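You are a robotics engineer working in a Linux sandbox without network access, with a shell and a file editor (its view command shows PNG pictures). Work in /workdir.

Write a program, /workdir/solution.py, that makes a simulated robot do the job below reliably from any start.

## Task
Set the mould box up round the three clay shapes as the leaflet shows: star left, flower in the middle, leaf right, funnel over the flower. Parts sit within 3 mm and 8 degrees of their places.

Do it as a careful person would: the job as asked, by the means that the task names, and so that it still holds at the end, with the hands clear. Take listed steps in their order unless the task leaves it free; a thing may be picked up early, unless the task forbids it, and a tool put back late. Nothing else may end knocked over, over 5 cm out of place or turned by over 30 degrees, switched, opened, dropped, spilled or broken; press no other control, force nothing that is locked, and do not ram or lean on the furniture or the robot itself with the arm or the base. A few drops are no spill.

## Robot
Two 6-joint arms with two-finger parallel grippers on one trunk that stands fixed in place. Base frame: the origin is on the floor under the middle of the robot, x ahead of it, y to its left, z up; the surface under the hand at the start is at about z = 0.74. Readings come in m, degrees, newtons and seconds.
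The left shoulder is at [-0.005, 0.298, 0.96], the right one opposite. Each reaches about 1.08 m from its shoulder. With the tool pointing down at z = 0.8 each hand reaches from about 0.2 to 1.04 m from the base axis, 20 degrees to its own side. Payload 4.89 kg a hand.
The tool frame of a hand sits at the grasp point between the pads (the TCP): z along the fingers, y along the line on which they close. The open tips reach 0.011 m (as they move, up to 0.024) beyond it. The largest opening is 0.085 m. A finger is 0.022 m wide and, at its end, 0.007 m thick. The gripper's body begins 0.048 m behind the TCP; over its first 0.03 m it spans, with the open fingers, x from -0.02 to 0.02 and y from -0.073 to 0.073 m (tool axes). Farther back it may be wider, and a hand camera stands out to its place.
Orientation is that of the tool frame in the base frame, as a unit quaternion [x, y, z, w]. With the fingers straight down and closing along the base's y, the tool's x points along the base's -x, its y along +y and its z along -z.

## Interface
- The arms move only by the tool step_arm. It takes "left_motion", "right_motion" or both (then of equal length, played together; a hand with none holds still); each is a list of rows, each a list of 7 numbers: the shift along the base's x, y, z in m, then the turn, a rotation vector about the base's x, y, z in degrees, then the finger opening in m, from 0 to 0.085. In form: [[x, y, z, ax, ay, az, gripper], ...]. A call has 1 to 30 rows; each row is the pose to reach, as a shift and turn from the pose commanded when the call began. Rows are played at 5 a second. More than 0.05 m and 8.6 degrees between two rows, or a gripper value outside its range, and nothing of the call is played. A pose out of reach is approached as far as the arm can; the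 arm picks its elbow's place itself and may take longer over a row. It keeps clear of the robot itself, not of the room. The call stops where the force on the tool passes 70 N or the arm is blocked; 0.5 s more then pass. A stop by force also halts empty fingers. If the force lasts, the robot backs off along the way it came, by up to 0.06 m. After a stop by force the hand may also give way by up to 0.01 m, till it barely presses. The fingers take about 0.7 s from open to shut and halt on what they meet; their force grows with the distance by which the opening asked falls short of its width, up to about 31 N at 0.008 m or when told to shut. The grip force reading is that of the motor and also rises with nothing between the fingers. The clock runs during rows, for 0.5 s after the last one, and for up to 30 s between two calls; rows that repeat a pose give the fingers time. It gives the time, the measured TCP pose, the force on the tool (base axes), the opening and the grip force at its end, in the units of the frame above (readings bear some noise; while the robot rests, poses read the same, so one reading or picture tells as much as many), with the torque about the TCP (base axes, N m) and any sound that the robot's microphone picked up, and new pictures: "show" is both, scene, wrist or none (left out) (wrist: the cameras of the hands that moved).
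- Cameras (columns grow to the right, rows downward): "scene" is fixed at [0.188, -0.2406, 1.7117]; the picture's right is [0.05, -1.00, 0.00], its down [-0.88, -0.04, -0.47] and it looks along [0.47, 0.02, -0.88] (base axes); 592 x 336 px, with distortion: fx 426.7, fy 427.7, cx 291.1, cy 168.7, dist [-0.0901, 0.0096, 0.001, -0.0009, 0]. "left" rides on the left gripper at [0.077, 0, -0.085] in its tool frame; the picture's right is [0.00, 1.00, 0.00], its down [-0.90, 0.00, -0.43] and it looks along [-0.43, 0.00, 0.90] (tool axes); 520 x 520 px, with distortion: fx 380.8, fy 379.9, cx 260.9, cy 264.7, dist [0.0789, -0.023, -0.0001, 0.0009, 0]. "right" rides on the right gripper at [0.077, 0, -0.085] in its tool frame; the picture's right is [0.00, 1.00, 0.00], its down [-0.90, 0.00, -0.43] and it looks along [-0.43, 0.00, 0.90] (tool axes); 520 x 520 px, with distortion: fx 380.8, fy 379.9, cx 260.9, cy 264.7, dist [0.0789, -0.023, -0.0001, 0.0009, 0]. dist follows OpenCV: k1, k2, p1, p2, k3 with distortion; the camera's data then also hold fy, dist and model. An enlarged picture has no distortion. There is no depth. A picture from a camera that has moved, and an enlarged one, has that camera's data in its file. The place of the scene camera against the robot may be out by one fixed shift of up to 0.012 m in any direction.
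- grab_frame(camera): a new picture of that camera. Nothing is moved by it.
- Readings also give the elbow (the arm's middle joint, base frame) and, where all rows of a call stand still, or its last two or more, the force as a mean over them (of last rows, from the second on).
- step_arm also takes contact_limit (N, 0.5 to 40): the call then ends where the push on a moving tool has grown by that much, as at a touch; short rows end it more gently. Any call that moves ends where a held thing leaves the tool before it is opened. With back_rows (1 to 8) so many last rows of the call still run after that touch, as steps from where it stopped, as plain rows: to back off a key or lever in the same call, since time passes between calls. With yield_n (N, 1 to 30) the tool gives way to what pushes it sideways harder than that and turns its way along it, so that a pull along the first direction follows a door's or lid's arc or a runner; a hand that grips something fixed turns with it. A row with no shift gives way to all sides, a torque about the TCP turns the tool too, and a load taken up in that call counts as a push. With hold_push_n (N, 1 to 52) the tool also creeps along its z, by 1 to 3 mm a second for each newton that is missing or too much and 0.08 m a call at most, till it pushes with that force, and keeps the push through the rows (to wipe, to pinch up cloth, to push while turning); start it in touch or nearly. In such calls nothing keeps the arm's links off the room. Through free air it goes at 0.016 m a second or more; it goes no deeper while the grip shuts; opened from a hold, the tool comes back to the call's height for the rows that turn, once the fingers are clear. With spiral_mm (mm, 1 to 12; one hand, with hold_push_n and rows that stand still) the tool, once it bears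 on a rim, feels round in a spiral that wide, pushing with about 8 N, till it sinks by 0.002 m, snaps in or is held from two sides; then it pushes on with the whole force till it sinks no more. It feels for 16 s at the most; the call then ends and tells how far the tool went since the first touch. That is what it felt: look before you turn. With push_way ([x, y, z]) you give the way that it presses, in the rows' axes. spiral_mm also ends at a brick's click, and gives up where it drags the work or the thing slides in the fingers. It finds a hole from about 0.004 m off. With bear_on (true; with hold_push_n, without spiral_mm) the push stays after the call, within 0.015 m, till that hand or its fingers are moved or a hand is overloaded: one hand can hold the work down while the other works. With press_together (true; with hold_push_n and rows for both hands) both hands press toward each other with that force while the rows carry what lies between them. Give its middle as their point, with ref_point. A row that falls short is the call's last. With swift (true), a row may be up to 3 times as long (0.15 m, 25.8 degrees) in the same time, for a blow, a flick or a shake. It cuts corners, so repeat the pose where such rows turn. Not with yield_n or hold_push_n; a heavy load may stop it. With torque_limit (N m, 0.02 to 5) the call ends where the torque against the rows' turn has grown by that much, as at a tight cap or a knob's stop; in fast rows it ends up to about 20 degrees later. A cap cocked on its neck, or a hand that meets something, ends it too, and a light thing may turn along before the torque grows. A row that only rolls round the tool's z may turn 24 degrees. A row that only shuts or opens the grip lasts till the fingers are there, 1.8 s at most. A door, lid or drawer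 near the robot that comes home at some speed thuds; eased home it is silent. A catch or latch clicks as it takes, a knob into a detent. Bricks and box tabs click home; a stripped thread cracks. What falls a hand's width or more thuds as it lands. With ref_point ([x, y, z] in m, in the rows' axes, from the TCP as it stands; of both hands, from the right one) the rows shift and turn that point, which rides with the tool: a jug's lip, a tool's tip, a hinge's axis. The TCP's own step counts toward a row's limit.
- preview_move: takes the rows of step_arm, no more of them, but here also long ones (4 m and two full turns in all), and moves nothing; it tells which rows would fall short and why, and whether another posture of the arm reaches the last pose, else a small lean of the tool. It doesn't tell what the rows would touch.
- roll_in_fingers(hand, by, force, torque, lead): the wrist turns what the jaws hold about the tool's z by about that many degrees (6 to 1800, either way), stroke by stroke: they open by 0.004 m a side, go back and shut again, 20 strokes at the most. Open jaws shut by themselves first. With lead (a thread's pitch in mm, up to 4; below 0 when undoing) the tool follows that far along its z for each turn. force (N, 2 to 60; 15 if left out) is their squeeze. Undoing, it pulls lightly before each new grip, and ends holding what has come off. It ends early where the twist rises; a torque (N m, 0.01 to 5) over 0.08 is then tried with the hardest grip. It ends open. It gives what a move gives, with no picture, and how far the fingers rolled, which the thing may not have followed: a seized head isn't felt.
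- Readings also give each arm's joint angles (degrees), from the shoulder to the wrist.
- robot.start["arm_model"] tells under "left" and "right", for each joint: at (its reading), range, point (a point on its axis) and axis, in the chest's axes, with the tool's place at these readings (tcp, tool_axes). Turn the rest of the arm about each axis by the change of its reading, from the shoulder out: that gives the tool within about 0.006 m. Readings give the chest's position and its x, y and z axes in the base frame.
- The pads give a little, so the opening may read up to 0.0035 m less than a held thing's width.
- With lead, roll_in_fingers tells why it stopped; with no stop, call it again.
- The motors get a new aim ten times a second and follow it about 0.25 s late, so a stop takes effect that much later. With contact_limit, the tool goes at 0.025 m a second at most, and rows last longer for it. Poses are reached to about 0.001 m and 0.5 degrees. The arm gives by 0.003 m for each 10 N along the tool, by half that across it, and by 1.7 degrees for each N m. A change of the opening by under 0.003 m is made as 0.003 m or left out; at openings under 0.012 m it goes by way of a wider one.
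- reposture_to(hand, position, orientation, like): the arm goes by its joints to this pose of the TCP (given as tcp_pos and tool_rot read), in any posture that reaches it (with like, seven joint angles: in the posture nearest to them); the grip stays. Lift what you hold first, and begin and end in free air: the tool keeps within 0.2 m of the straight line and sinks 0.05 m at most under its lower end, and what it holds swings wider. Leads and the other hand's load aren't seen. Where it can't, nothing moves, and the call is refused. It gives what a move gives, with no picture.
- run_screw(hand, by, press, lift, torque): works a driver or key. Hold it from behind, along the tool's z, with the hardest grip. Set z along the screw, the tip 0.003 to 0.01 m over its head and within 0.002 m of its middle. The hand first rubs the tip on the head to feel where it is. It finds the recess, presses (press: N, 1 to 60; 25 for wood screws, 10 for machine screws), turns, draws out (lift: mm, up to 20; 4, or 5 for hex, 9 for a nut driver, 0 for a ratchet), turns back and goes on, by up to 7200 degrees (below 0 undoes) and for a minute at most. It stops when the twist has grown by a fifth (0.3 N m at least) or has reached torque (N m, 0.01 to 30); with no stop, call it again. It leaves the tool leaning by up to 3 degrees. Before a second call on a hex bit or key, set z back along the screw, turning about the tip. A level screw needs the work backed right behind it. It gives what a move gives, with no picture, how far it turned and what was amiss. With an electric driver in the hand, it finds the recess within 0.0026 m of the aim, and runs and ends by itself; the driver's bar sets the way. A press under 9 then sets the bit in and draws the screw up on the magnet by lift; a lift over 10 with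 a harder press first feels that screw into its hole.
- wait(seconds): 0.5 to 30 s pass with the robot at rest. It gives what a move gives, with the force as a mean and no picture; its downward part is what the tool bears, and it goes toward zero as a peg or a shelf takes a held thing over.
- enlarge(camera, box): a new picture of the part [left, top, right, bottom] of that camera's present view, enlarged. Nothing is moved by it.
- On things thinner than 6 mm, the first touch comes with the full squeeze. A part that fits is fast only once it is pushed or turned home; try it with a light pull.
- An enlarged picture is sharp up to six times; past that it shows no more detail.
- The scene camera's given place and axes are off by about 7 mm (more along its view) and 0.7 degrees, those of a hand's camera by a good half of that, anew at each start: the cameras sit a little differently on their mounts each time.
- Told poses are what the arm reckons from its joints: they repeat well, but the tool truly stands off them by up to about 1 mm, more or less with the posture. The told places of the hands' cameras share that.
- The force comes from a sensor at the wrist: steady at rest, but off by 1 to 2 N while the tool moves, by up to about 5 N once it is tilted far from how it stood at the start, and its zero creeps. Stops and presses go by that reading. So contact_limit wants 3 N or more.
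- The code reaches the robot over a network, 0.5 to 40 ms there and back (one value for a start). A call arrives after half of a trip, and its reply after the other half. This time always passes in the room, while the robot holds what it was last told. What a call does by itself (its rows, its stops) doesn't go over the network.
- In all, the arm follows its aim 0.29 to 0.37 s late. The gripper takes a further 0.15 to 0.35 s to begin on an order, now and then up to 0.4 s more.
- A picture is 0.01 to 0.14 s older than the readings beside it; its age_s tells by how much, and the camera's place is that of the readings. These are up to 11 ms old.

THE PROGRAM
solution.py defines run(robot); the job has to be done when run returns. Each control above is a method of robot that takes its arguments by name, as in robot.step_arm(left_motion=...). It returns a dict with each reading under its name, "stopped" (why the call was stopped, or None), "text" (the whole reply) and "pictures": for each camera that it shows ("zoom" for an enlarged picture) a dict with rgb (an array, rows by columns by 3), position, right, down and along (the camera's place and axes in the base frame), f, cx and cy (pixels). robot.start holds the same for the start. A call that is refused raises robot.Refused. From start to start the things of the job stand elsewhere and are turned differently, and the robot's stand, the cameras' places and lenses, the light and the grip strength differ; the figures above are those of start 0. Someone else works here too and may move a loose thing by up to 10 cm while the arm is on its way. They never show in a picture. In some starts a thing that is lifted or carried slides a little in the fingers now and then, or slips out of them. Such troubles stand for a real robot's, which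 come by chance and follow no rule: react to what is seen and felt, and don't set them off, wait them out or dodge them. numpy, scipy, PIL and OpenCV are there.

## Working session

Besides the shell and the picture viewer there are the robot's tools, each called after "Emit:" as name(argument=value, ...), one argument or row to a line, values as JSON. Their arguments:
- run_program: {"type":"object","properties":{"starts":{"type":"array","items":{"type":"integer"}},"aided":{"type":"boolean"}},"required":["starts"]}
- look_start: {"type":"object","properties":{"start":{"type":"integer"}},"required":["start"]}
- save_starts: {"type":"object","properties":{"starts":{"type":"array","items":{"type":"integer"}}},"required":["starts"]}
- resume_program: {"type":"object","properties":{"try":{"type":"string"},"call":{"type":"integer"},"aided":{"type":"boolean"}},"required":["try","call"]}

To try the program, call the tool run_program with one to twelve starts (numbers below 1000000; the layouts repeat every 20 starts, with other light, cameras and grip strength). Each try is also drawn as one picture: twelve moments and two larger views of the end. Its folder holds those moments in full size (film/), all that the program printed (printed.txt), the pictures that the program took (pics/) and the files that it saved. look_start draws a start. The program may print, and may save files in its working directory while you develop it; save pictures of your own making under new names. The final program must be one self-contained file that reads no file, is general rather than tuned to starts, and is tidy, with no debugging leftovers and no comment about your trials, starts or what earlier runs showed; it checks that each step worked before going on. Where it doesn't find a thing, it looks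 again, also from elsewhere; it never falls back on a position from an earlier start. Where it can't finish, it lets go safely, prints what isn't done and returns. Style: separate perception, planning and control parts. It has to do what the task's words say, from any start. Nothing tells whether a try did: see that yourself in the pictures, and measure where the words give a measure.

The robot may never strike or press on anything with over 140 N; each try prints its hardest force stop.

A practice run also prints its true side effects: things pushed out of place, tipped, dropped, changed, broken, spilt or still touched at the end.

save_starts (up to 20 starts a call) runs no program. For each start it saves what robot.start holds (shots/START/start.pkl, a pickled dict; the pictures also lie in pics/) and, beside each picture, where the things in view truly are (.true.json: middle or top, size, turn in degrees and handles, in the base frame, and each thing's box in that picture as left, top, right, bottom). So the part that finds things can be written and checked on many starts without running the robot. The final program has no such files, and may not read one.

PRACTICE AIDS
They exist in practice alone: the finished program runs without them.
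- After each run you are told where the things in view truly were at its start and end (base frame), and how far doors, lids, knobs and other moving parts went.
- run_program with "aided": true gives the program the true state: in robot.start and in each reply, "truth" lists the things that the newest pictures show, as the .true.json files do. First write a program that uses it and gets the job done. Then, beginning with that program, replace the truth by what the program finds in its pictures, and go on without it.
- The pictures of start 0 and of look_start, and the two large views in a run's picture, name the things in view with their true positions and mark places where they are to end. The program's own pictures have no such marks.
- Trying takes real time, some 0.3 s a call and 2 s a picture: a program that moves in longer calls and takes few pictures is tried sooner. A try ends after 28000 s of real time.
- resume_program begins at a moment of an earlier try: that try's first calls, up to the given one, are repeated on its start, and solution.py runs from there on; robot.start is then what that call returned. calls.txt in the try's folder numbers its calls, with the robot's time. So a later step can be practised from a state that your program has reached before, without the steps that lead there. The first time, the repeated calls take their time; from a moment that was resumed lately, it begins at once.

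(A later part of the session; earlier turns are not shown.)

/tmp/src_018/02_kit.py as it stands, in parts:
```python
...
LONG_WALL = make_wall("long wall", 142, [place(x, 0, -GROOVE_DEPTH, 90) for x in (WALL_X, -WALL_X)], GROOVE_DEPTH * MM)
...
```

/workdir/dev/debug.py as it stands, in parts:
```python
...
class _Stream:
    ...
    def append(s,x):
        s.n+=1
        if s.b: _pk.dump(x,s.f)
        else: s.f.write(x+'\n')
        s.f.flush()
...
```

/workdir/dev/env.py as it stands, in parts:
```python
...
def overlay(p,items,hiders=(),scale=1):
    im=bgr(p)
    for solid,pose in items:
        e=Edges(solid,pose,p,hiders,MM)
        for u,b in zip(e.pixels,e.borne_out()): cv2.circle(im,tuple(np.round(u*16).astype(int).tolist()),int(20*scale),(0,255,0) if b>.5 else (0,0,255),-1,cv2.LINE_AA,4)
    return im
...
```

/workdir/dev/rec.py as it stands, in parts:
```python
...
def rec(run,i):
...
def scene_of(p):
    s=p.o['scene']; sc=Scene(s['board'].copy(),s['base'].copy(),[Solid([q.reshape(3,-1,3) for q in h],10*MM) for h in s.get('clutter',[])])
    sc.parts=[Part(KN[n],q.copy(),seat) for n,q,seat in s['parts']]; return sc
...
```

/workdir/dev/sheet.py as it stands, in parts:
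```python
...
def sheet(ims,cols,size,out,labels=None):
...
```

```bash
cd /workdir; cat src/02_kit.py; cat src/10_grips.py
```

```text
# =============================================================================================
# Models of the kit. Sizes are in mm. The base's frame lies in the middle of its top, with x
# from the FRONT label to the back and y to the left; every part's z is up once it is in place.
# =============================================================================================

HALF_TURNS = (0, 180)
SOCKET_Y = {"star": 42, "flower": 0, "leaf": -42}
HOLES = ((-26, -21), (26, 21))
WALL_X, WALL_Y, GROOVE_DEPTH, WALL_HEIGHT = 40.5, 68, 12, 52
BASE_HEIGHT, BOARD_HEIGHT = 22 * MM, 12 * MM


class Site:
    """A place to grip a part: the jaws close along the axis and must cover some of each patch."""

    def __init__(self, axis, width, patches, cost=0.0):
        self.axis, self.width, self.cost = np.asarray(axis, float), width * MM, cost
        self.patches = [np.asarray(patch, float) * MM for patch in patches]


@dataclass(eq=False)
class Kind:
    """A sort of part: its looks, the ways to grip it, and where it goes on the base."""
    name: str
    colour: str
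    solid: Solid
    turns: tuple                # turns about z (degrees) that leave it the same
    sites: list
    places: list                # poses in the base's frame
    entry: float                # how far it sinks from meeting its seat to sitting in it
    look_alikes: tuple = ()     # turns about z that change nothing but the way its peg lies


def place(x, y, z=0.0, yaw=0.0):
    return flat_pose(x * MM, y * MM, z * MM, yaw)


def patch(xs, ys, zs):
    """Points 1 mm apart over a line or a face, given by a value or a (low, high) pair per axis."""
    spans = [np.arange(span[0] + 0.5, span[1]) if np.ndim(span) else [span] for span in (xs, ys, zs)]
    return np.array(list(itertools.product(*spans)), float)


def rim_site(heading, width, ridges, heights, cost=0.0):
    """A level grip on upright ridges that lie the given distances beside the part's axis."""
    frame = spin("z", heading)
    return Site(frame[:, 0], width, [patch(0, ridge, heights) @ frame.T for ridge in ridges], cost)


PEG = loft((rectangle(-4.85, 4.85, -1.85, 1.85), -10), (rectangle(-6, 6, -3, 3), -8.5), (rectangle(-6, 6, -3, 3), 1))
PEG_SOLID = Solid([PEG], 1 * MM)


def face_site(heading, radii, sides):
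    """A grip on a shape's top and bottom, out at its rim."""
    frame = spin("z", heading)
    return Site(UP, 13, [patch(radii, side, 6.5) @ frame.T for side in sides], 0.3)


def clay_shape(name, colour, outlines, thickness, ornament, sites, look_alikes):
    pieces = [loft((outline, 6.55 - thickness / 2), (outline, 6.55 + thickness / 2)) for outline in outlines]
    on_peg = [rim_site(90, 6, (-4, 4), (-9, 0)), rim_site(0, 12, (-2, 2), (-9, 0), 1.0)]
    return Kind(name, colour, Solid(pieces + [ornament, PEG], 1.2 * MM), HALF_TURNS, sites + on_peg,
                [place(0, SOCKET_Y[name])], 10.3 * MM, look_alikes)


RIM = (1, 12)
BOSS = turned((5.9, 11.9), (5, 14.9), (2.5, 15.8))


def make_star():
    ray = np.array([[0, 0], [9.05, -5.22], [16.9, 0], [9.05, 5.22]])
    rays = [ray @ spin("z", 60 * k)[:2, :2].T for k in range(6)]
    sites = [rim_site(30 + 60 * k, 30.2, (-8.6, 8.6), RIM) for k in range(3)]
    sites += [rim_site(60 * k, 34.6, (0,), RIM, 2.5) for k in range(3)]
    sites += [face_site(60 * k, (10, 16), (0,)) for k in range(6)]
    return clay_shape("star", "pale", rays, 11.3, BOSS, sites, (60, 120))


def make_flower():
    petals = [circle(5.7, 10.8 * spin("z", 30 + 60 * k)[:2, 0], 18) for k in range(6)]
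    sites = [rim_site(60 * k, 30.2, (-5.4, 5.4), RIM) for k in range(3)]
    sites += [rim_site(30 + 60 * k, 33, (0,), RIM, 1.5) for k in range(3)]
    sites += [face_site(60 * k, (9, 15), (-5, 5)) for k in range(6)]
    return clay_shape("flower", "brown", petals + [circle(10.8, corners=6)], 11.4, BOSS, sites, (60, 120))


def make_leaf():
    along = np.linspace(-21, 21, 15)[:-1]
    arc = np.c_[along, 11.78 - np.sqrt(24.08 ** 2 - along ** 2)]
    rib = loft((circle(1, corners=12) * [12.2, 2.9], 12.7), (circle(1, corners=12) * [11.5, 1.25], 14.85))
    sites = [rim_site(90, 25, (0,), RIM), rim_site(0, 42, (0,), RIM, 2.5)]
    sites += [face_site(heading, (7, 12), (-3, 3)) for heading in (90, 270)]
    sites += [face_site(heading, (14, 20), (0,)) for heading in (0, 180)]
    return clay_shape("leaf", "pale", [np.vstack([arc, -arc])], 12.65, rib, sites, ())


def make_stud():
    pieces = [turned((6.4, 0), (6.4, 10.1), (4.5, 14.1)), turned((1.2, -10), (2.6, -8), (2.6, 0), corners=16)]
    sites = [rim_site(heading, width, (0,), heights) for heading in range(0, 180, 30)
             for width, heights in ((12.8, (0, 10)), (5.2, (-8, 0)))]
    return Kind("stud", "pink", Solid(pieces, 0.8 * MM), tuple(range(0, 360, 15)), sites,
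                [place(*hole) for hole in HOLES], 10 * MM)


def make_wall(name, length, places, entry):
    half = length / 2
    sheet = loft((rectangle(-half + 1, half - 1, -2, 2), 0), (rectangle(-half, half, -3, 3), 2),
                 (rectangle(-half, half, -3, 3), WALL_HEIGHT))
    sites = [Site((0, 1, 0), 6, [patch(x + side, 0, (WALL_HEIGHT - 16, WALL_HEIGHT)) for side in (-7, 7)], abs(x) / 15)
             for x in (0, -20, 20)]
    sites += [Site(UP, WALL_HEIGHT, [patch(x + side, (-3, 3), WALL_HEIGHT / 2) for side in (-6, 6)], abs(x) / 15)
              for x in (0, -25, 25, 15 - half, half - 15)]
    sites += [Site((0, 1, 0), 6, [patch(side, 0, (0, 16)) for side in (-7, 7)])]
    if length < 76:
        sites += [Site((1, 0, 0), length, [patch(0, (-3, 3), WALL_HEIGHT / 2 + side) for side in (-6, 6)])]
    return Kind(name, "blue", Solid([sheet], 2 * MM), HALF_TURNS, sites, places, entry)


def make_clip():
    out, slot, end = 8.8, 3.5, 24.1
    pieces = [block(-out, end, -out, out, 12, 17.8), block(-out, out, -out, end, 12, 17.8),
              block(-out, end, -out, -slot, 0, 17.8), block(-out, -slot, -out, end, 0, 17.8),
              block(slot, end, slot, out, 0, 17.8), block(slot, out, slot, end, 0, 17.8)]
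    z = WALL_HEIGHT - GROOVE_DEPTH - 12
    corners = ((-1, -1, 0), (1, 1, 180), (1, -1, 90), (-1, 1, 270))
    middle = (end - out) / 2
    sites = [Site((0, 1, 0), 2 * out, [patch(along, 0, (6, 18)) for along in (15, 22)]),
             Site((1, 0, 0), 2 * out, [patch(0, along, (6, 18)) for along in (15, 22)]),
             Site((1, 0, 0), end + out, [patch(middle, side, (9, 18)) for side in (-6, 6)], 0.5),
             Site((0, 1, 0), end + out, [patch(side, middle, (9, 18)) for side in (-6, 6)], 0.5),
             Site(UP, 18, [patch((12, 24), side, 9) for side in (-6, 6)]),
             Site(UP, 18, [patch(side, (12, 24), 9) for side in (-6, 6)])]
    return Kind("clip", "orange", Solid(pieces), (0,), sites,
                [place(x * WALL_X, y * WALL_Y, z, yaw) for x, y, yaw in corners], 12 * MM)


def make_bridge():
    pieces = [block(-51, 51, -12, 12, 8, 14), block(-37, 37, -12, 12, 0, 14), block(44, 51, -12, 12, 0, 14),
              block(-51, -44, -12, 12, 0, 14), turned((9.4, 14), (23, 32), (23, 42), corners=36)]
    sites = [rim_site(heading, 46, (0,), (32, 42)) for heading in range(0, 180, 30)]
    sites += [Site((0, 1, 0), 24, [patch(x + side, 0, (0, 14)) for side in (-6, 6)], 1.5) for x in (-40, 0, 40)]
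    return Kind("bridge", "pale", Solid(pieces, 2 * MM, drawn=[(circle(21.3, corners=36), 42)]), HALF_TURNS,
                sites, [place(0, 0, WALL_HEIGHT - GROOVE_DEPTH - 8)], 8 * MM)


@functools.lru_cache(maxsize=4)
def make_mould(seated):
    """The base with the parts that sit on it, given as (kind, index of the place) pairs."""
    x, y = WALL_X + 3.35, WALL_Y + 3.35
    pieces = [block(-67, 67, -95, 95, -22, -GROOVE_DEPTH), block(6.65 - x, x - 6.65, 6.65 - y, y - 6.65, -22, 0),
              block(x, 67, -95, 95, -22, 0), block(-67, -x, -95, 95, -22, 0),
              block(-67, 67, y, 95, -22, 0), block(-67, 67, -95, -y, -22, 0)]
    pieces += [apply(kind.places[seat], piece) for kind, seat in seated for piece in kind.solid.lofts]
    drawn = [rectangle(-6.4, 6.4, at - 3.4, at + 3.4) for at in SOCKET_Y.values()]
    drawn += [circle(2.8, hole, 12) for hole in HOLES] + [LABEL]
    return Solid(pieces, 2.5 * MM, drawn=[(outline, 0) for outline in drawn])


LABEL = rectangle(-62.2, -50, -30.2, 30.2)
LABEL_SOLID = Solid([loft((LABEL, -1), (LABEL, 0))], 10 * MM)
BASE = make_mould(())
MOULD_ROOM = Solid([block(-50, 50, -78, 78, 0, 80)], 50 * MM)
STUD, STAR, FLOWER, LEAF, CLIP, BRIDGE = make_stud(), make_star(), make_flower(), make_leaf(), make_clip(), make_bridge()
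LONG_WALL = make_wall("long wall", 142, [place(x, 0, -GROOVE_DEPTH, 90) for x in (WALL_X, -WALL_X)], GROOVE_DEPTH * MM)
SHORT_WALL = make_wall("short wall", 74, [place(0, y, -GROOVE_DEPTH) for y in (WALL_Y, -WALL_Y)], WALL_HEIGHT * MM)
SHAPES, WALLS = (STAR, FLOWER, LEAF), (LONG_WALL, SHORT_WALL)
LEAFLET_STEPS = ((STUD,), SHAPES, (LONG_WALL,), (SHORT_WALL,), (CLIP,), (BRIDGE,))
KINDS = [kind for step in LEAFLET_STEPS for kind in step]

# The kit's wooden board, in a frame in the middle of its top: the plate, the holders for the shapes
# and the studs and the rack for the walls. The room behind it, where the leaflet leans, is kept out of.
BOARD = Solid([block(-150, 150, -380, 380, -12, 0), block(-130, -80, -285, -115, 0, 12),
               block(-125, -95, -50, 50, 0, 12), block(-105, 100, 190, 250, 0, 14)], 4 * MM)
SHAPE_SLOTS = [place(-105, y, 12) for y in (-140, -200, -260)]
RACK_SLOTS = [place(x, 220, 3, 90) for x in (-85, -30, 25, 80)]
TABLE = Solid([block(-600, 400, -900, 900, -60, -12)], 200 * MM)
BEHIND_BOARD = Solid([loft((rectangle(166, 500, -450, 450), -12), (rectangle(325, 500, -450, 450), 260))], 10 * MM)
UNKNOWN_PARTS = Solid([block(-300, 160, -450, 450, -12, 45), block(-110, 110, -110, 300, -12, 65)], 200 * MM)
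# =============================================================================================
# Planning: grips, and passing a part from hand to hand
# =============================================================================================

PICK_ROOM, RELEASE_ROOM, TIGHT_ROOM = 9 * MM, 7 * MM, 4.5 * MM  # how much wider than the part the fingers open
HOVER = 40 * MM
LEAST_GAP, EASY_GAP = 1.2 * MM, 4 * MM
STEEPEST_TOOL = 62
HANDOVER_COST = 5.0


@dataclass(eq=False)
class Grip:
    tool: np.ndarray    # the tool's pose in the part's frame
    width: float
    cost: float
    room: float = PICK_ROOM
    site: Site = None


@dataclass
class Transfer:
    """How a part gets into its seat; with two hands they meet with the part in the meeting pose."""
    cost: float
    picker: "Hand"
    pick_grip: Grip
    placer: "Hand"
    place_grip: Grip
    seat: int
    target: np.ndarray  # the part's pose in the base's frame
    meeting: np.ndarray = None


def pad_cover(across, along):
    """The share of a patch's points that lie well inside the pad; along is measured back from its tip."""
    inside = 5 * MM - np.hypot(np.maximum(np.abs(across) - 6 * MM, 0), np.maximum(5 * MM - along, 0))
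    return np.mean(np.clip(inside / (3 * MM), 0, 1) * (along < 30 * MM), axis=-1)


@functools.lru_cache(maxsize=None)
def grips_of(kind):
    """Grips all round each of the part's sites, cheaper the better the pads cover it."""
    depths, offsets = (np.ravel(grid)[:, None] * MM
                       for grid in np.meshgrid([0.5, 2, 3.5, 5, 7, 9], [0, -3, 3, -6, 6, -8.5, 8.5]))
    grips = []
    for site, angle in itertools.product(kind.sites, range(0, 360, 15)):
        middle = np.vstack(site.patches).mean(0)
        z = spin(site.axis, angle) @ (-UP if abs(site.axis[2]) < 0.5 else np.eye(3)[0])
        x = np.cross(site.axis, z)
        cover = np.min([pad_cover((points - middle) @ x - offsets, depths - (points - middle) @ z)
                        for points in site.patches], axis=0)
        costs = site.cost + 3 * (1 - cover) ** 2 + 0.5 * (1 - cover) + (40 * np.abs(offsets) + 5 * depths)[:, 0]
        for k, side in itertools.product(np.flatnonzero(cover > 0.33), (1, -1)):
            origin = middle + x * offsets[k] + z * (depths[k] - tip_reach(site.width))
            tool = rigid(np.stack([side * x, side * site.axis, z], 1), origin)
            grips.append(Grip(tool, site.width, costs[k], site=site))
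    return grips


def makeshift_grips(part):
    """Grips across the part just as it lies, good only for lifting it out of a tight spot."""
    solid, grips = part.kind.solid, []
    reach = np.linspace(-1, 1, 11) * (2 * MM + 0.85 * solid.radius)
    for heading, lean, roll in itertools.product(range(0, 180, 12), (0, 20, -20, 40, -40), (0, 15, -15)):
        axes = part.pose[:3, :3].T @ spin("z", heading) @ spin("y", lean) @ spin("x", roll) @ TOOL_DOWN
        x, y, z = ((solid.points - solid.centre) @ axes).T
        for offset, depth in itertools.product(reach, z.min() + np.array([4, 7, 9, 11, 14, 18]) * MM):
            between_pads = (np.abs(x - offset) < PAD_HALF_WIDTH) & (z < depth)
            if between_pads.sum() < 10:
                continue
            low, high = y[between_pads].min(), y[between_pads].max()
            touched = [np.c_[x, z][between_pads & (np.abs(y - face) < 0.4 * MM)] for face in (low, high)]
            skew = np.linalg.norm(np.maximum(np.max([points.min(0) for points in touched], axis=0)
                                             - np.min([points.max(0) for points in touched], axis=0), 0))
            cover = min(pad_cover(points[:, 0] - offset, depth - points[:, 1]) for points in touched)
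            width = high - low
            if 4 * MM < width < WIDEST - PICK_ROOM and skew < 0.2 * width and cover > 0.3:
                origin = solid.centre + axes @ [offset, (low + high) / 2, depth - tip_reach(width)]
                cost = 3 + 3 * (1 - cover) + 10 * skew / width + 30 * abs(offset)
                grips += [Grip(rigid(axes * (side, side, 1), origin), width, cost + extra, room)
                          for side in (1, -1) for room, extra in ((PICK_ROOM, 0), (TIGHT_ROOM, 2))]
    return grips


@functools.lru_cache(maxsize=None)
def outer_corners(opening):
    """The corners of the fingers and the camera that are the first to meet something."""
    half, tip = opening / 2 / MM, tip_reach(opening) / MM
    corners = [(x, half + y, tip - z) for x, y, z in ((6, 0, 0), (6, 7, 0), (11, 0, 5), (11, 7, 5), (7.5, 13.5, 5.5),
                                                      (11, 7, 15), (14, 32, 36))]
    corners = [(x * a, y * b, z) for x, y, z in corners for a in (1, -1) for b in (1, -1)]
    return np.array(corners + [(107, 21, -78), (107, -21, -78)]) * MM


def rough_costs(grips, poses, obstacles, room):
    """What each grip costs for leaning the tool when the part is in the poses, which differ only in
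    place and heading; infinite where a corner of the gripper meets an obstacle in all of them."""
    tools = np.array([grip.tool for grip in grips])
    axes = poses[0][2, :3] @ tools[:, :3, :3]
    tilt = np.degrees(np.arccos(np.clip(-axes[:, 2], -1, 1)))
    costs = (tilt / 32) ** 2 + tilt / 60 + 4 * axes[:, 1] ** 2
    left = np.flatnonzero(tilt < STEEPEST_TOOL)
    corners = np.array([outer_corners(round(grip.width + min(room, grip.room), 4)) for grip in grips])
    corners = corners @ tools[:, :3, :3].transpose(0, 2, 1) + tools[:, None, :3, 3]
    clear = np.zeros(len(grips), bool)
    for pose in poses:
        clear[left] = obstacles.point_gaps(apply(pose, corners[left]), EASY_GAP).min(1) >= LEAST_GAP
        left = left[~clear[left]]
    return np.where(clear, costs, np.inf)


def gap_cost(obstacles, stages):
    """What the tightest of the (opening, tool pose) stages costs; infinite if it is too tight."""
    gap = EASY_GAP
    for opening, tool in stages:
        gap = min(gap, obstacles.gap(gripper_at(opening), tool, EASY_GAP))
        if gap < LEAST_GAP:
            return np.inf
    return 1.5 * ((EASY_GAP - gap) / (EASY_GAP - LEAST_GAP)) ** 2


def approach(tool, opening):
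    return [(opening, backed_off(tool, share * HOVER)) for share in (0, 0.3, 0.65, 1)]


@functools.lru_cache(maxsize=20000)
def fits_round(kind, grip):
    """Whether the gripper comes in and shuts without meeting the part anywhere but at the pads."""
    part = Obstacles([(kind.solid, np.eye(4))])
    return (part.gap(gripper_at(grip.width + 2.5 * MM), grip.tool, 1 * MM) > 0.6 * MM
            and gap_cost(part, approach(grip.tool, grip.width + grip.room)) < np.inf)


def reach_cost(hand, obstacles, tool):
    """What it costs the arm to work at that pose; infinite if it cannot come and go there."""
    joints = obstacles.joints_for(hand.kinematics, tool)
    if joints is None or any(hand.kinematics.inverse(pose, joints) is None
                             for pose in (backed_off(tool, HOVER), shifted(tool, 0.09 * UP))):
        return np.inf
    camera_ahead = tool[:3, 0] @ spin("z", hand.heading_to(tool[:3, 3]))[:, 0]
    return 0.1 * (1 + camera_ahead) + (max(0, 60 - joints[2]) / 50) ** 2 + (max(0, abs(joints[4] - 90) - 40) / 40) ** 2


class TransferPlanner:
    """Finds the cheapest way to bring a part from where it lies into one of the free seats."""

    def __init__(self, scene, part, hands, also=(), more_grips=()):
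        self.part, self.kind, self.hands, self.base = part, part.kind, hands, scene.base
        self.round_pick = Obstacles(scene.solids(part))
        self.round_seat = Obstacles(scene.solids(part) + list(also))
        self.targets = [(seat, self.kind.places[seat] @ flat_pose(0, 0, 0, turn))
                        for seat in scene.free_seats(self.kind)[:1 if self.kind in WALLS else None]
                        for turn in self.kind.turns[::4 if len(self.kind.turns) > 2 else 1]]
        self.grips = grips_of(self.kind) + list(more_grips)
        self.grip_costs = np.array([grip.cost for grip in self.grips])
        self.pick_tilts = rough_costs(self.grips, [part.pose], self.round_pick, PICK_ROOM)
        self.place_tilts = rough_costs(self.grips, [scene.base @ target for _, target in self.targets],
                                       self.round_seat, RELEASE_ROOM)

    def picks(self, grip):
        """The cost for each hand that can pick the part up with the grip."""
        tool = self.part.pose @ grip.tool
        stages = [(grip.width, shifted(tool, UP * rise)) for rise in (0, 0.015)]
        cost = gap_cost(self.round_pick, approach(tool, grip.width + grip.room) + stages)
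        if cost == np.inf or not fits_round(self.kind, grip):
            return {}
        costs = {hand: cost + reach_cost(hand, self.round_pick, tool) for hand in self.hands}
        return {hand: cost for hand, cost in costs.items() if cost < np.inf}

    def places(self, grip, hands):
        """The (cost, seat, target) of the best placing for each of the hands that has one."""
        best = {}
        for seat, target in self.targets:
            tool = self.base @ target @ grip.tool
            stages = [(grip.width, shifted(tool, UP * rise)) for rise in (0, 0.012, 0.03)]
            gaps = gap_cost(self.round_seat, stages + approach(tool, grip.width + RELEASE_ROOM))
            for hand in hands if gaps < np.inf and fits_round(self.kind, grip) else ():
                cost = gaps + reach_cost(hand, self.round_seat, tool)
                if cost < best.get(hand, (np.inf,))[0]:
                    best[hand] = cost, seat, target
            hands = [hand for hand in hands if best.get(hand, (np.inf,))[0] > 0.2]
            if not hands:
                break
        return best

    def with_one_hand(self, most):
        bounds, best = self.grip_costs + self.pick_tilts + self.place_tilts, None
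        for k in np.argsort(bounds)[:900]:
            if bounds[k] > (best.cost - 0.4 if best else most):
                break
            grip = self.grips[k]
            picks = {hand: cost for hand, cost in self.picks(grip).items() if not best or bounds[k] + cost < best.cost}
            for hand, (cost, seat, target) in (self.places(grip, picks) if picks else {}).items():
                if bounds[k] + picks[hand] + cost < (best.cost if best else most):
                    best = Transfer(bounds[k] + picks[hand] + cost, hand, grip, hand, grip, seat, target)
        return best

    def shortlist(self, tilts, options_of):
        """The cheapest workable grips, a few of each site and direction, with what options_of gives for them."""
        bounds, found, alike = self.grip_costs + tilts, [], collections.Counter()
        for k in np.argsort(bounds)[:min(3000, np.isfinite(bounds).sum())]:
            grip = self.grips[k]
            direction = (grip.site, *grip.tool[:3, 1:3].round(2).ravel())
            wanted = len(found) < 90 and alike[grip.width] < 60 and alike[grip.site] < 24 and alike[direction] < 3
            options = wanted and options_of(grip)
            if options:
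                alike.update([grip.width, grip.site, direction])
                found.append((bounds[k], grip, options))
        return found

    def with_two_hands(self):
        firsts = self.shortlist(self.pick_tilts, self.picks)
        seconds = self.shortlist(self.place_tilts, lambda grip: self.places(grip, self.hands))
        transfers = [Transfer(HANDOVER_COST + first + picks[giver] + second + places[taker][0],
                              giver, given, taker, taken, *places[taker][1:])
                     for (first, given, picks), (second, taken, places) in itertools.product(firsts, seconds)
                     for giver, taker in itertools.product(picks, places)
                     if giver is not taker and given.tool[:3, 2] @ taken.tool[:3, 2] < 0.3]
        fitting = (transfer for transfer in sorted(transfers, key=lambda transfer: transfer.cost)
                   if grips_go_together(transfer.pick_grip, transfer.place_grip))
        for transfer in itertools.islice(fitting, 12):
            transfer.meeting = plan_meeting(transfer, self.round_pick, self.base[2, 3] + 0.2)
            if transfer.meeting is not None:
                return transfer
        return None

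    def any_pick(self):
        """The best hand and grip to pick the part up with and to right it about the closing line; or None."""
        unrighting = 4 * np.abs([grip.tool[2, 1] for grip in self.grips])
        picks = [(bound + cost, hand, grip) for bound, grip, costs in self.shortlist(self.pick_tilts + unrighting, self.picks)
                 for hand, cost in costs.items()]
        return min(picks, key=lambda pick: pick[0])[1:] if picks else None

    def cheapest(self):
        """The best transfer, or None."""
        direct = self.with_one_hand(HANDOVER_COST + 8)
        if direct and direct.cost < HANDOVER_COST + 2:
            return direct
        return min(filter(None, (direct, self.with_two_hands())), key=lambda transfer: transfer.cost, default=None)


def grips_go_together(given, taken):
    """Whether one hand can take hold, and the other let go and leave, without the two touching."""
    return all(gap_cost(Obstacles([(gripper_at(still.width), still.tool)]),
                        [(moving.width, moving.tool)] + approach(moving.tool, moving.width + PICK_ROOM)) < 0.6
               for still, moving in ((given, taken), (taken, given)))


def plan_meeting(transfer, obstacles, height):
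    """The part's pose in which both arms can hold it with ease, or None."""
    sides = ((transfer.picker, transfer.pick_grip), (transfer.placer, transfer.place_grip))
    angles = list(itertools.product(range(0, 360, 15), range(45, 181, 15), range(0, 360, 30)))
    turns = Rotation.from_euler("ZYZ", angles, degrees=True).as_matrix() @ transfer.pick_grip.tool[:3, :3].T
    costs = np.zeros(len(turns))
    for hand, grip in sides:
        tools = turns @ grip.tool[:3, :3]
        costs -= tools[:, :, 2] @ unit([0.4, -np.sign(hand.rest[1, 3]), -0.6]) + 0.25 * tools[:, 2, 0]
    best, found = (np.inf, None), 0
    for k, x in itertools.product(np.argsort(costs)[:300], (0.45, 0.55, 0.65)):
        meeting = rigid(turns[k], (x, 0, height))
        cost = costs[k]
        for hand, grip in sides:
            tool = meeting @ grip.tool
            if cost < best[0]:
                far = obstacles.joints_for(hand.kinematics, backed_off(tool, 3 * HOVER))
                cost += np.inf if far is None else reach_cost(hand, obstacles, tool)
        if cost < best[0]:
            best = cost, meeting
        found += best[1] is not None
        if found > 120:
            break
    return best[1]


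def plan_put_down(scene, hand):
    """The tool pose that sets the held part, as nearly upright as can be, on a free spot of the table; or None."""
    solid = hand.load.kind.solid
    obstacles = Obstacles(scene.solids(hand.load) + [(TRUNK, np.eye(4))])
    others = Obstacles(scene.part_solids(hand.load) + scene.surroundings())
    spots = [apply(scene.board, [x, y, -BOARD_HEIGHT]) for x in (-0.23, -0.29) for y in np.arange(-0.25, 0.26, 0.05)]
    spots.sort(key=lambda spot: np.linalg.norm(spot - hand.pose[:3, 3]) + 8 * max(0, 0.44 - np.hypot(*spot[:2])))
    attitudes = [rigid(spin("y", lean) @ spin("x", roll) @ TOOL_DOWN)
                 for lean in range(-60, 61, 5) for roll in (0, 10, -10, 20, -20)]
    attitudes.sort(key=lambda tool: tilt_of(tool @ hand.held) - 0.3 * tilt_of(tool))
    for attitude, spot, heading in itertools.product(attitudes, spots[:12], (0, 180, 90, -90)):
        tool = flat_pose(0, 0, 0, heading) @ attitude
        corners = apply(tool @ hand.held, solid.corners)
        tool = shifted(tool, spot - np.r_[corners.mean(0)[:2], corners[:, 2].min()])
        stages = approach(tool, hand.opening + PICK_ROOM) + [(hand.opening, tool)]
        if (gap_cost(obstacles, stages) < np.inf and others.gap(solid, tool @ hand.held, 0.04) >= 0.04
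                and reach_cost(hand, obstacles, tool) < np.inf):
            return tool
    return None
```

```bash
cd /workdir; grep -E "TROUBLE|INJECT|PLAN|ANYPICK|measured" runs/018_start49/log.txt | sed -n '12,40p' | cut -c1-220; echo; grep -E "TROUBLE|INJECT|PLAN|ANYPICK|measured" runs/018_start52/log.txt | sed -n '14,36p' | cut -c1-220; ls runs/018_start49/film
```

```text
[411s cpu56] PLAN long wall cost 0.2 right->right w 6/6 gripcost 0.1 tilt 1/0 seat 0 tcp [-0.   0.  59.4]
[467s cpu57] measured left long wall [743.4 189.9 779.3] [743.1 189.9 753.3] t0.8 y90.1
[467s cpu57] PLAN long wall cost 0.4 left->left w 6/6 gripcost 0.1 tilt 1/0 seat 1 tcp [-0.   0.  59.4]
[482s cpu57] INJECT drop long wall row 4 of 15 at [-19.  88.  96.]
[486s cpu57] TROUBLE in advance/mount/insert/travel the long wall has left the left hand
[558s cpu63] measured left long wall [760.7 137.3 764.9] [734.7 137.9 764.9] t90.1 y88.6
[558s cpu64] PLAN long wall None
[558s cpu66] ANYPICK None
[558s cpu66] TROUBLE in advance the fingers find no room round the long wall
[621s cpu69] measured left long wall [760.3 137.4 765.2] [734.3 138.  765.3] t90.3 y88.5
[621s cpu71] PLAN long wall None
[621s cpu73] ANYPICK None
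[621s cpu73] TROUBLE in advance the fingers find no room round the long wall
[686s cpu76] measured left long wall [760.4 137.3 765.1] [734.4 138.  765.1] t90.1 y88.6
[686s cpu77] PLAN long wall None
[686s cpu79] ANYPICK None
[686s cpu79] TROUBLE in advance the fingers find no room round the long wall
[752s cpu82] measured left long wall [760.4 137.4 764.9] [734.4 138.  765. ] t90.1 y88.6
[752s cpu84] PLAN long wall None
[752s cpu85] ANYPICK None
[752s cpu85] TROUBLE in advance the fingers find no room round the long wall
[815s cpu89] measured left long wall [760.4 137.4 764.9] [734.5 138.1 764.9] t90.0 y88.5
[815s cpu90] PLAN long wall None
[815s cpu92] ANYPICK None
[815s cpu92] TROUBLE in advance the fingers find no room round the long wall
[879s cpu95] measured left long wall [760.6 137.4 765. ] [734.6 138.1 765.2] t90.4 y88.5
[879s cpu96] PLAN long wall None
[879s cpu98] ANYPICK None
[879s cpu98] TROUBLE in advance the fingers find no room round the long wall

[480s cpu61] PLAN long wall cost 0.2 left->left w 6/6 gripcost 0.1 tilt 1/0 seat 1 tcp [-0.   0.  59.4]
[496s cpu61] INJECT drop long wall row 5 of 15 at [-24.  65.  97.]
[501s cpu61] TROUBLE in advance/mount/insert/travel the long wall has left the left hand
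[572s cpu66] measured left long wall [677.8 137.1 786.8] [677.4 141.3 761.1] t9.2 y-91.0
[572s cpu67] PLAN long wall cost 0.5 right->right w 6/6 gripcost 0.1 tilt 9/0 seat 1 tcp [-0.   0.  59.4]
[602s cpu67] INJECT drop long wall row 2 of 7 at [-40.   0. 100.]
[606s cpu67] TROUBLE in advance/mount/insert/travel the long wall has left the right hand
[668s cpu72] measured right long wall [586.  -23.3 761.8] [561.3 -23.3 770. ] t108.4 y90.0
[668s cpu72] PLAN long wall None
[668s cpu73] ANYPICK None
[668s cpu73] TROUBLE in advance the fingers find no room round the long wall
[726s cpu76] measured right long wall [585.9 -23.6 762.1] [561.3 -23.4 770.5] t108.8 y89.9
[726s cpu77] PLAN long wall None
[726s cpu77] ANYPICK None
[726s cpu77] TROUBLE in advance the fingers find no room round the long wall
[781s cpu81] measured right long wall [585.8 -23.7 762.2] [561.2 -23.6 770.6] t108.7 y89.9
[781s cpu81] PLAN long wall None
[781s cpu82] ANYPICK None
[781s cpu82] TROUBLE in advance the fingers find no room round the long wall
[838s cpu85] measured right long wall [585.5 -23.5 762.4] [560.9 -23.4 770.8] t108.8 y89.9
[838s cpu86] PLAN long wall None
[838s cpu86] ANYPICK None
[838s cpu86] TROUBLE in advance the fingers find no room round the long wall
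00_0s.png
01_47s.png
02_143s.png
03_208s.png
04_326s.png
05_452s.png
06_707s.png
07_976s.png
08_1213s.png
09_1424s.png
10_1760s.png
11_2056s.png
```

```bash
cd /workdir/dev; export PYTHONPATH=.:$PYTHONPATH; cat > /tmp/c3.py <<'E'
from rec import *
ims=[];lab=[]
for st in (49,52):
    R=rec('018',st); P=R['P']
    ks=[p for p in P if p.o.get('where')=='advance/measure'][-4:-2]
    for p in ks:
        sc=scene_of(p); w=[q for q in sc.parts if q.kind is LONG_WALL and q.seat is None][0]
        ims.append(overlay(p,[(LONG_WALL.solid,w.pose)])); lab.append(f'{st} {p.n}')
sheet(ims,'/tmp/a.png',cols=2,size=520,labels=lab) if 0 else None
import inspect; print(inspect.signature(sheet))
cv2.imwrite('/tmp/a.png',np.vstack([np.hstack([cv2.resize(i,(520,520)) for i in ims[k:k+2]]) for k in (0,2)]))
E
timeout 300 python3 /tmp/c3.py
```

```text
(ims, cols, size, out, labels=None)
```

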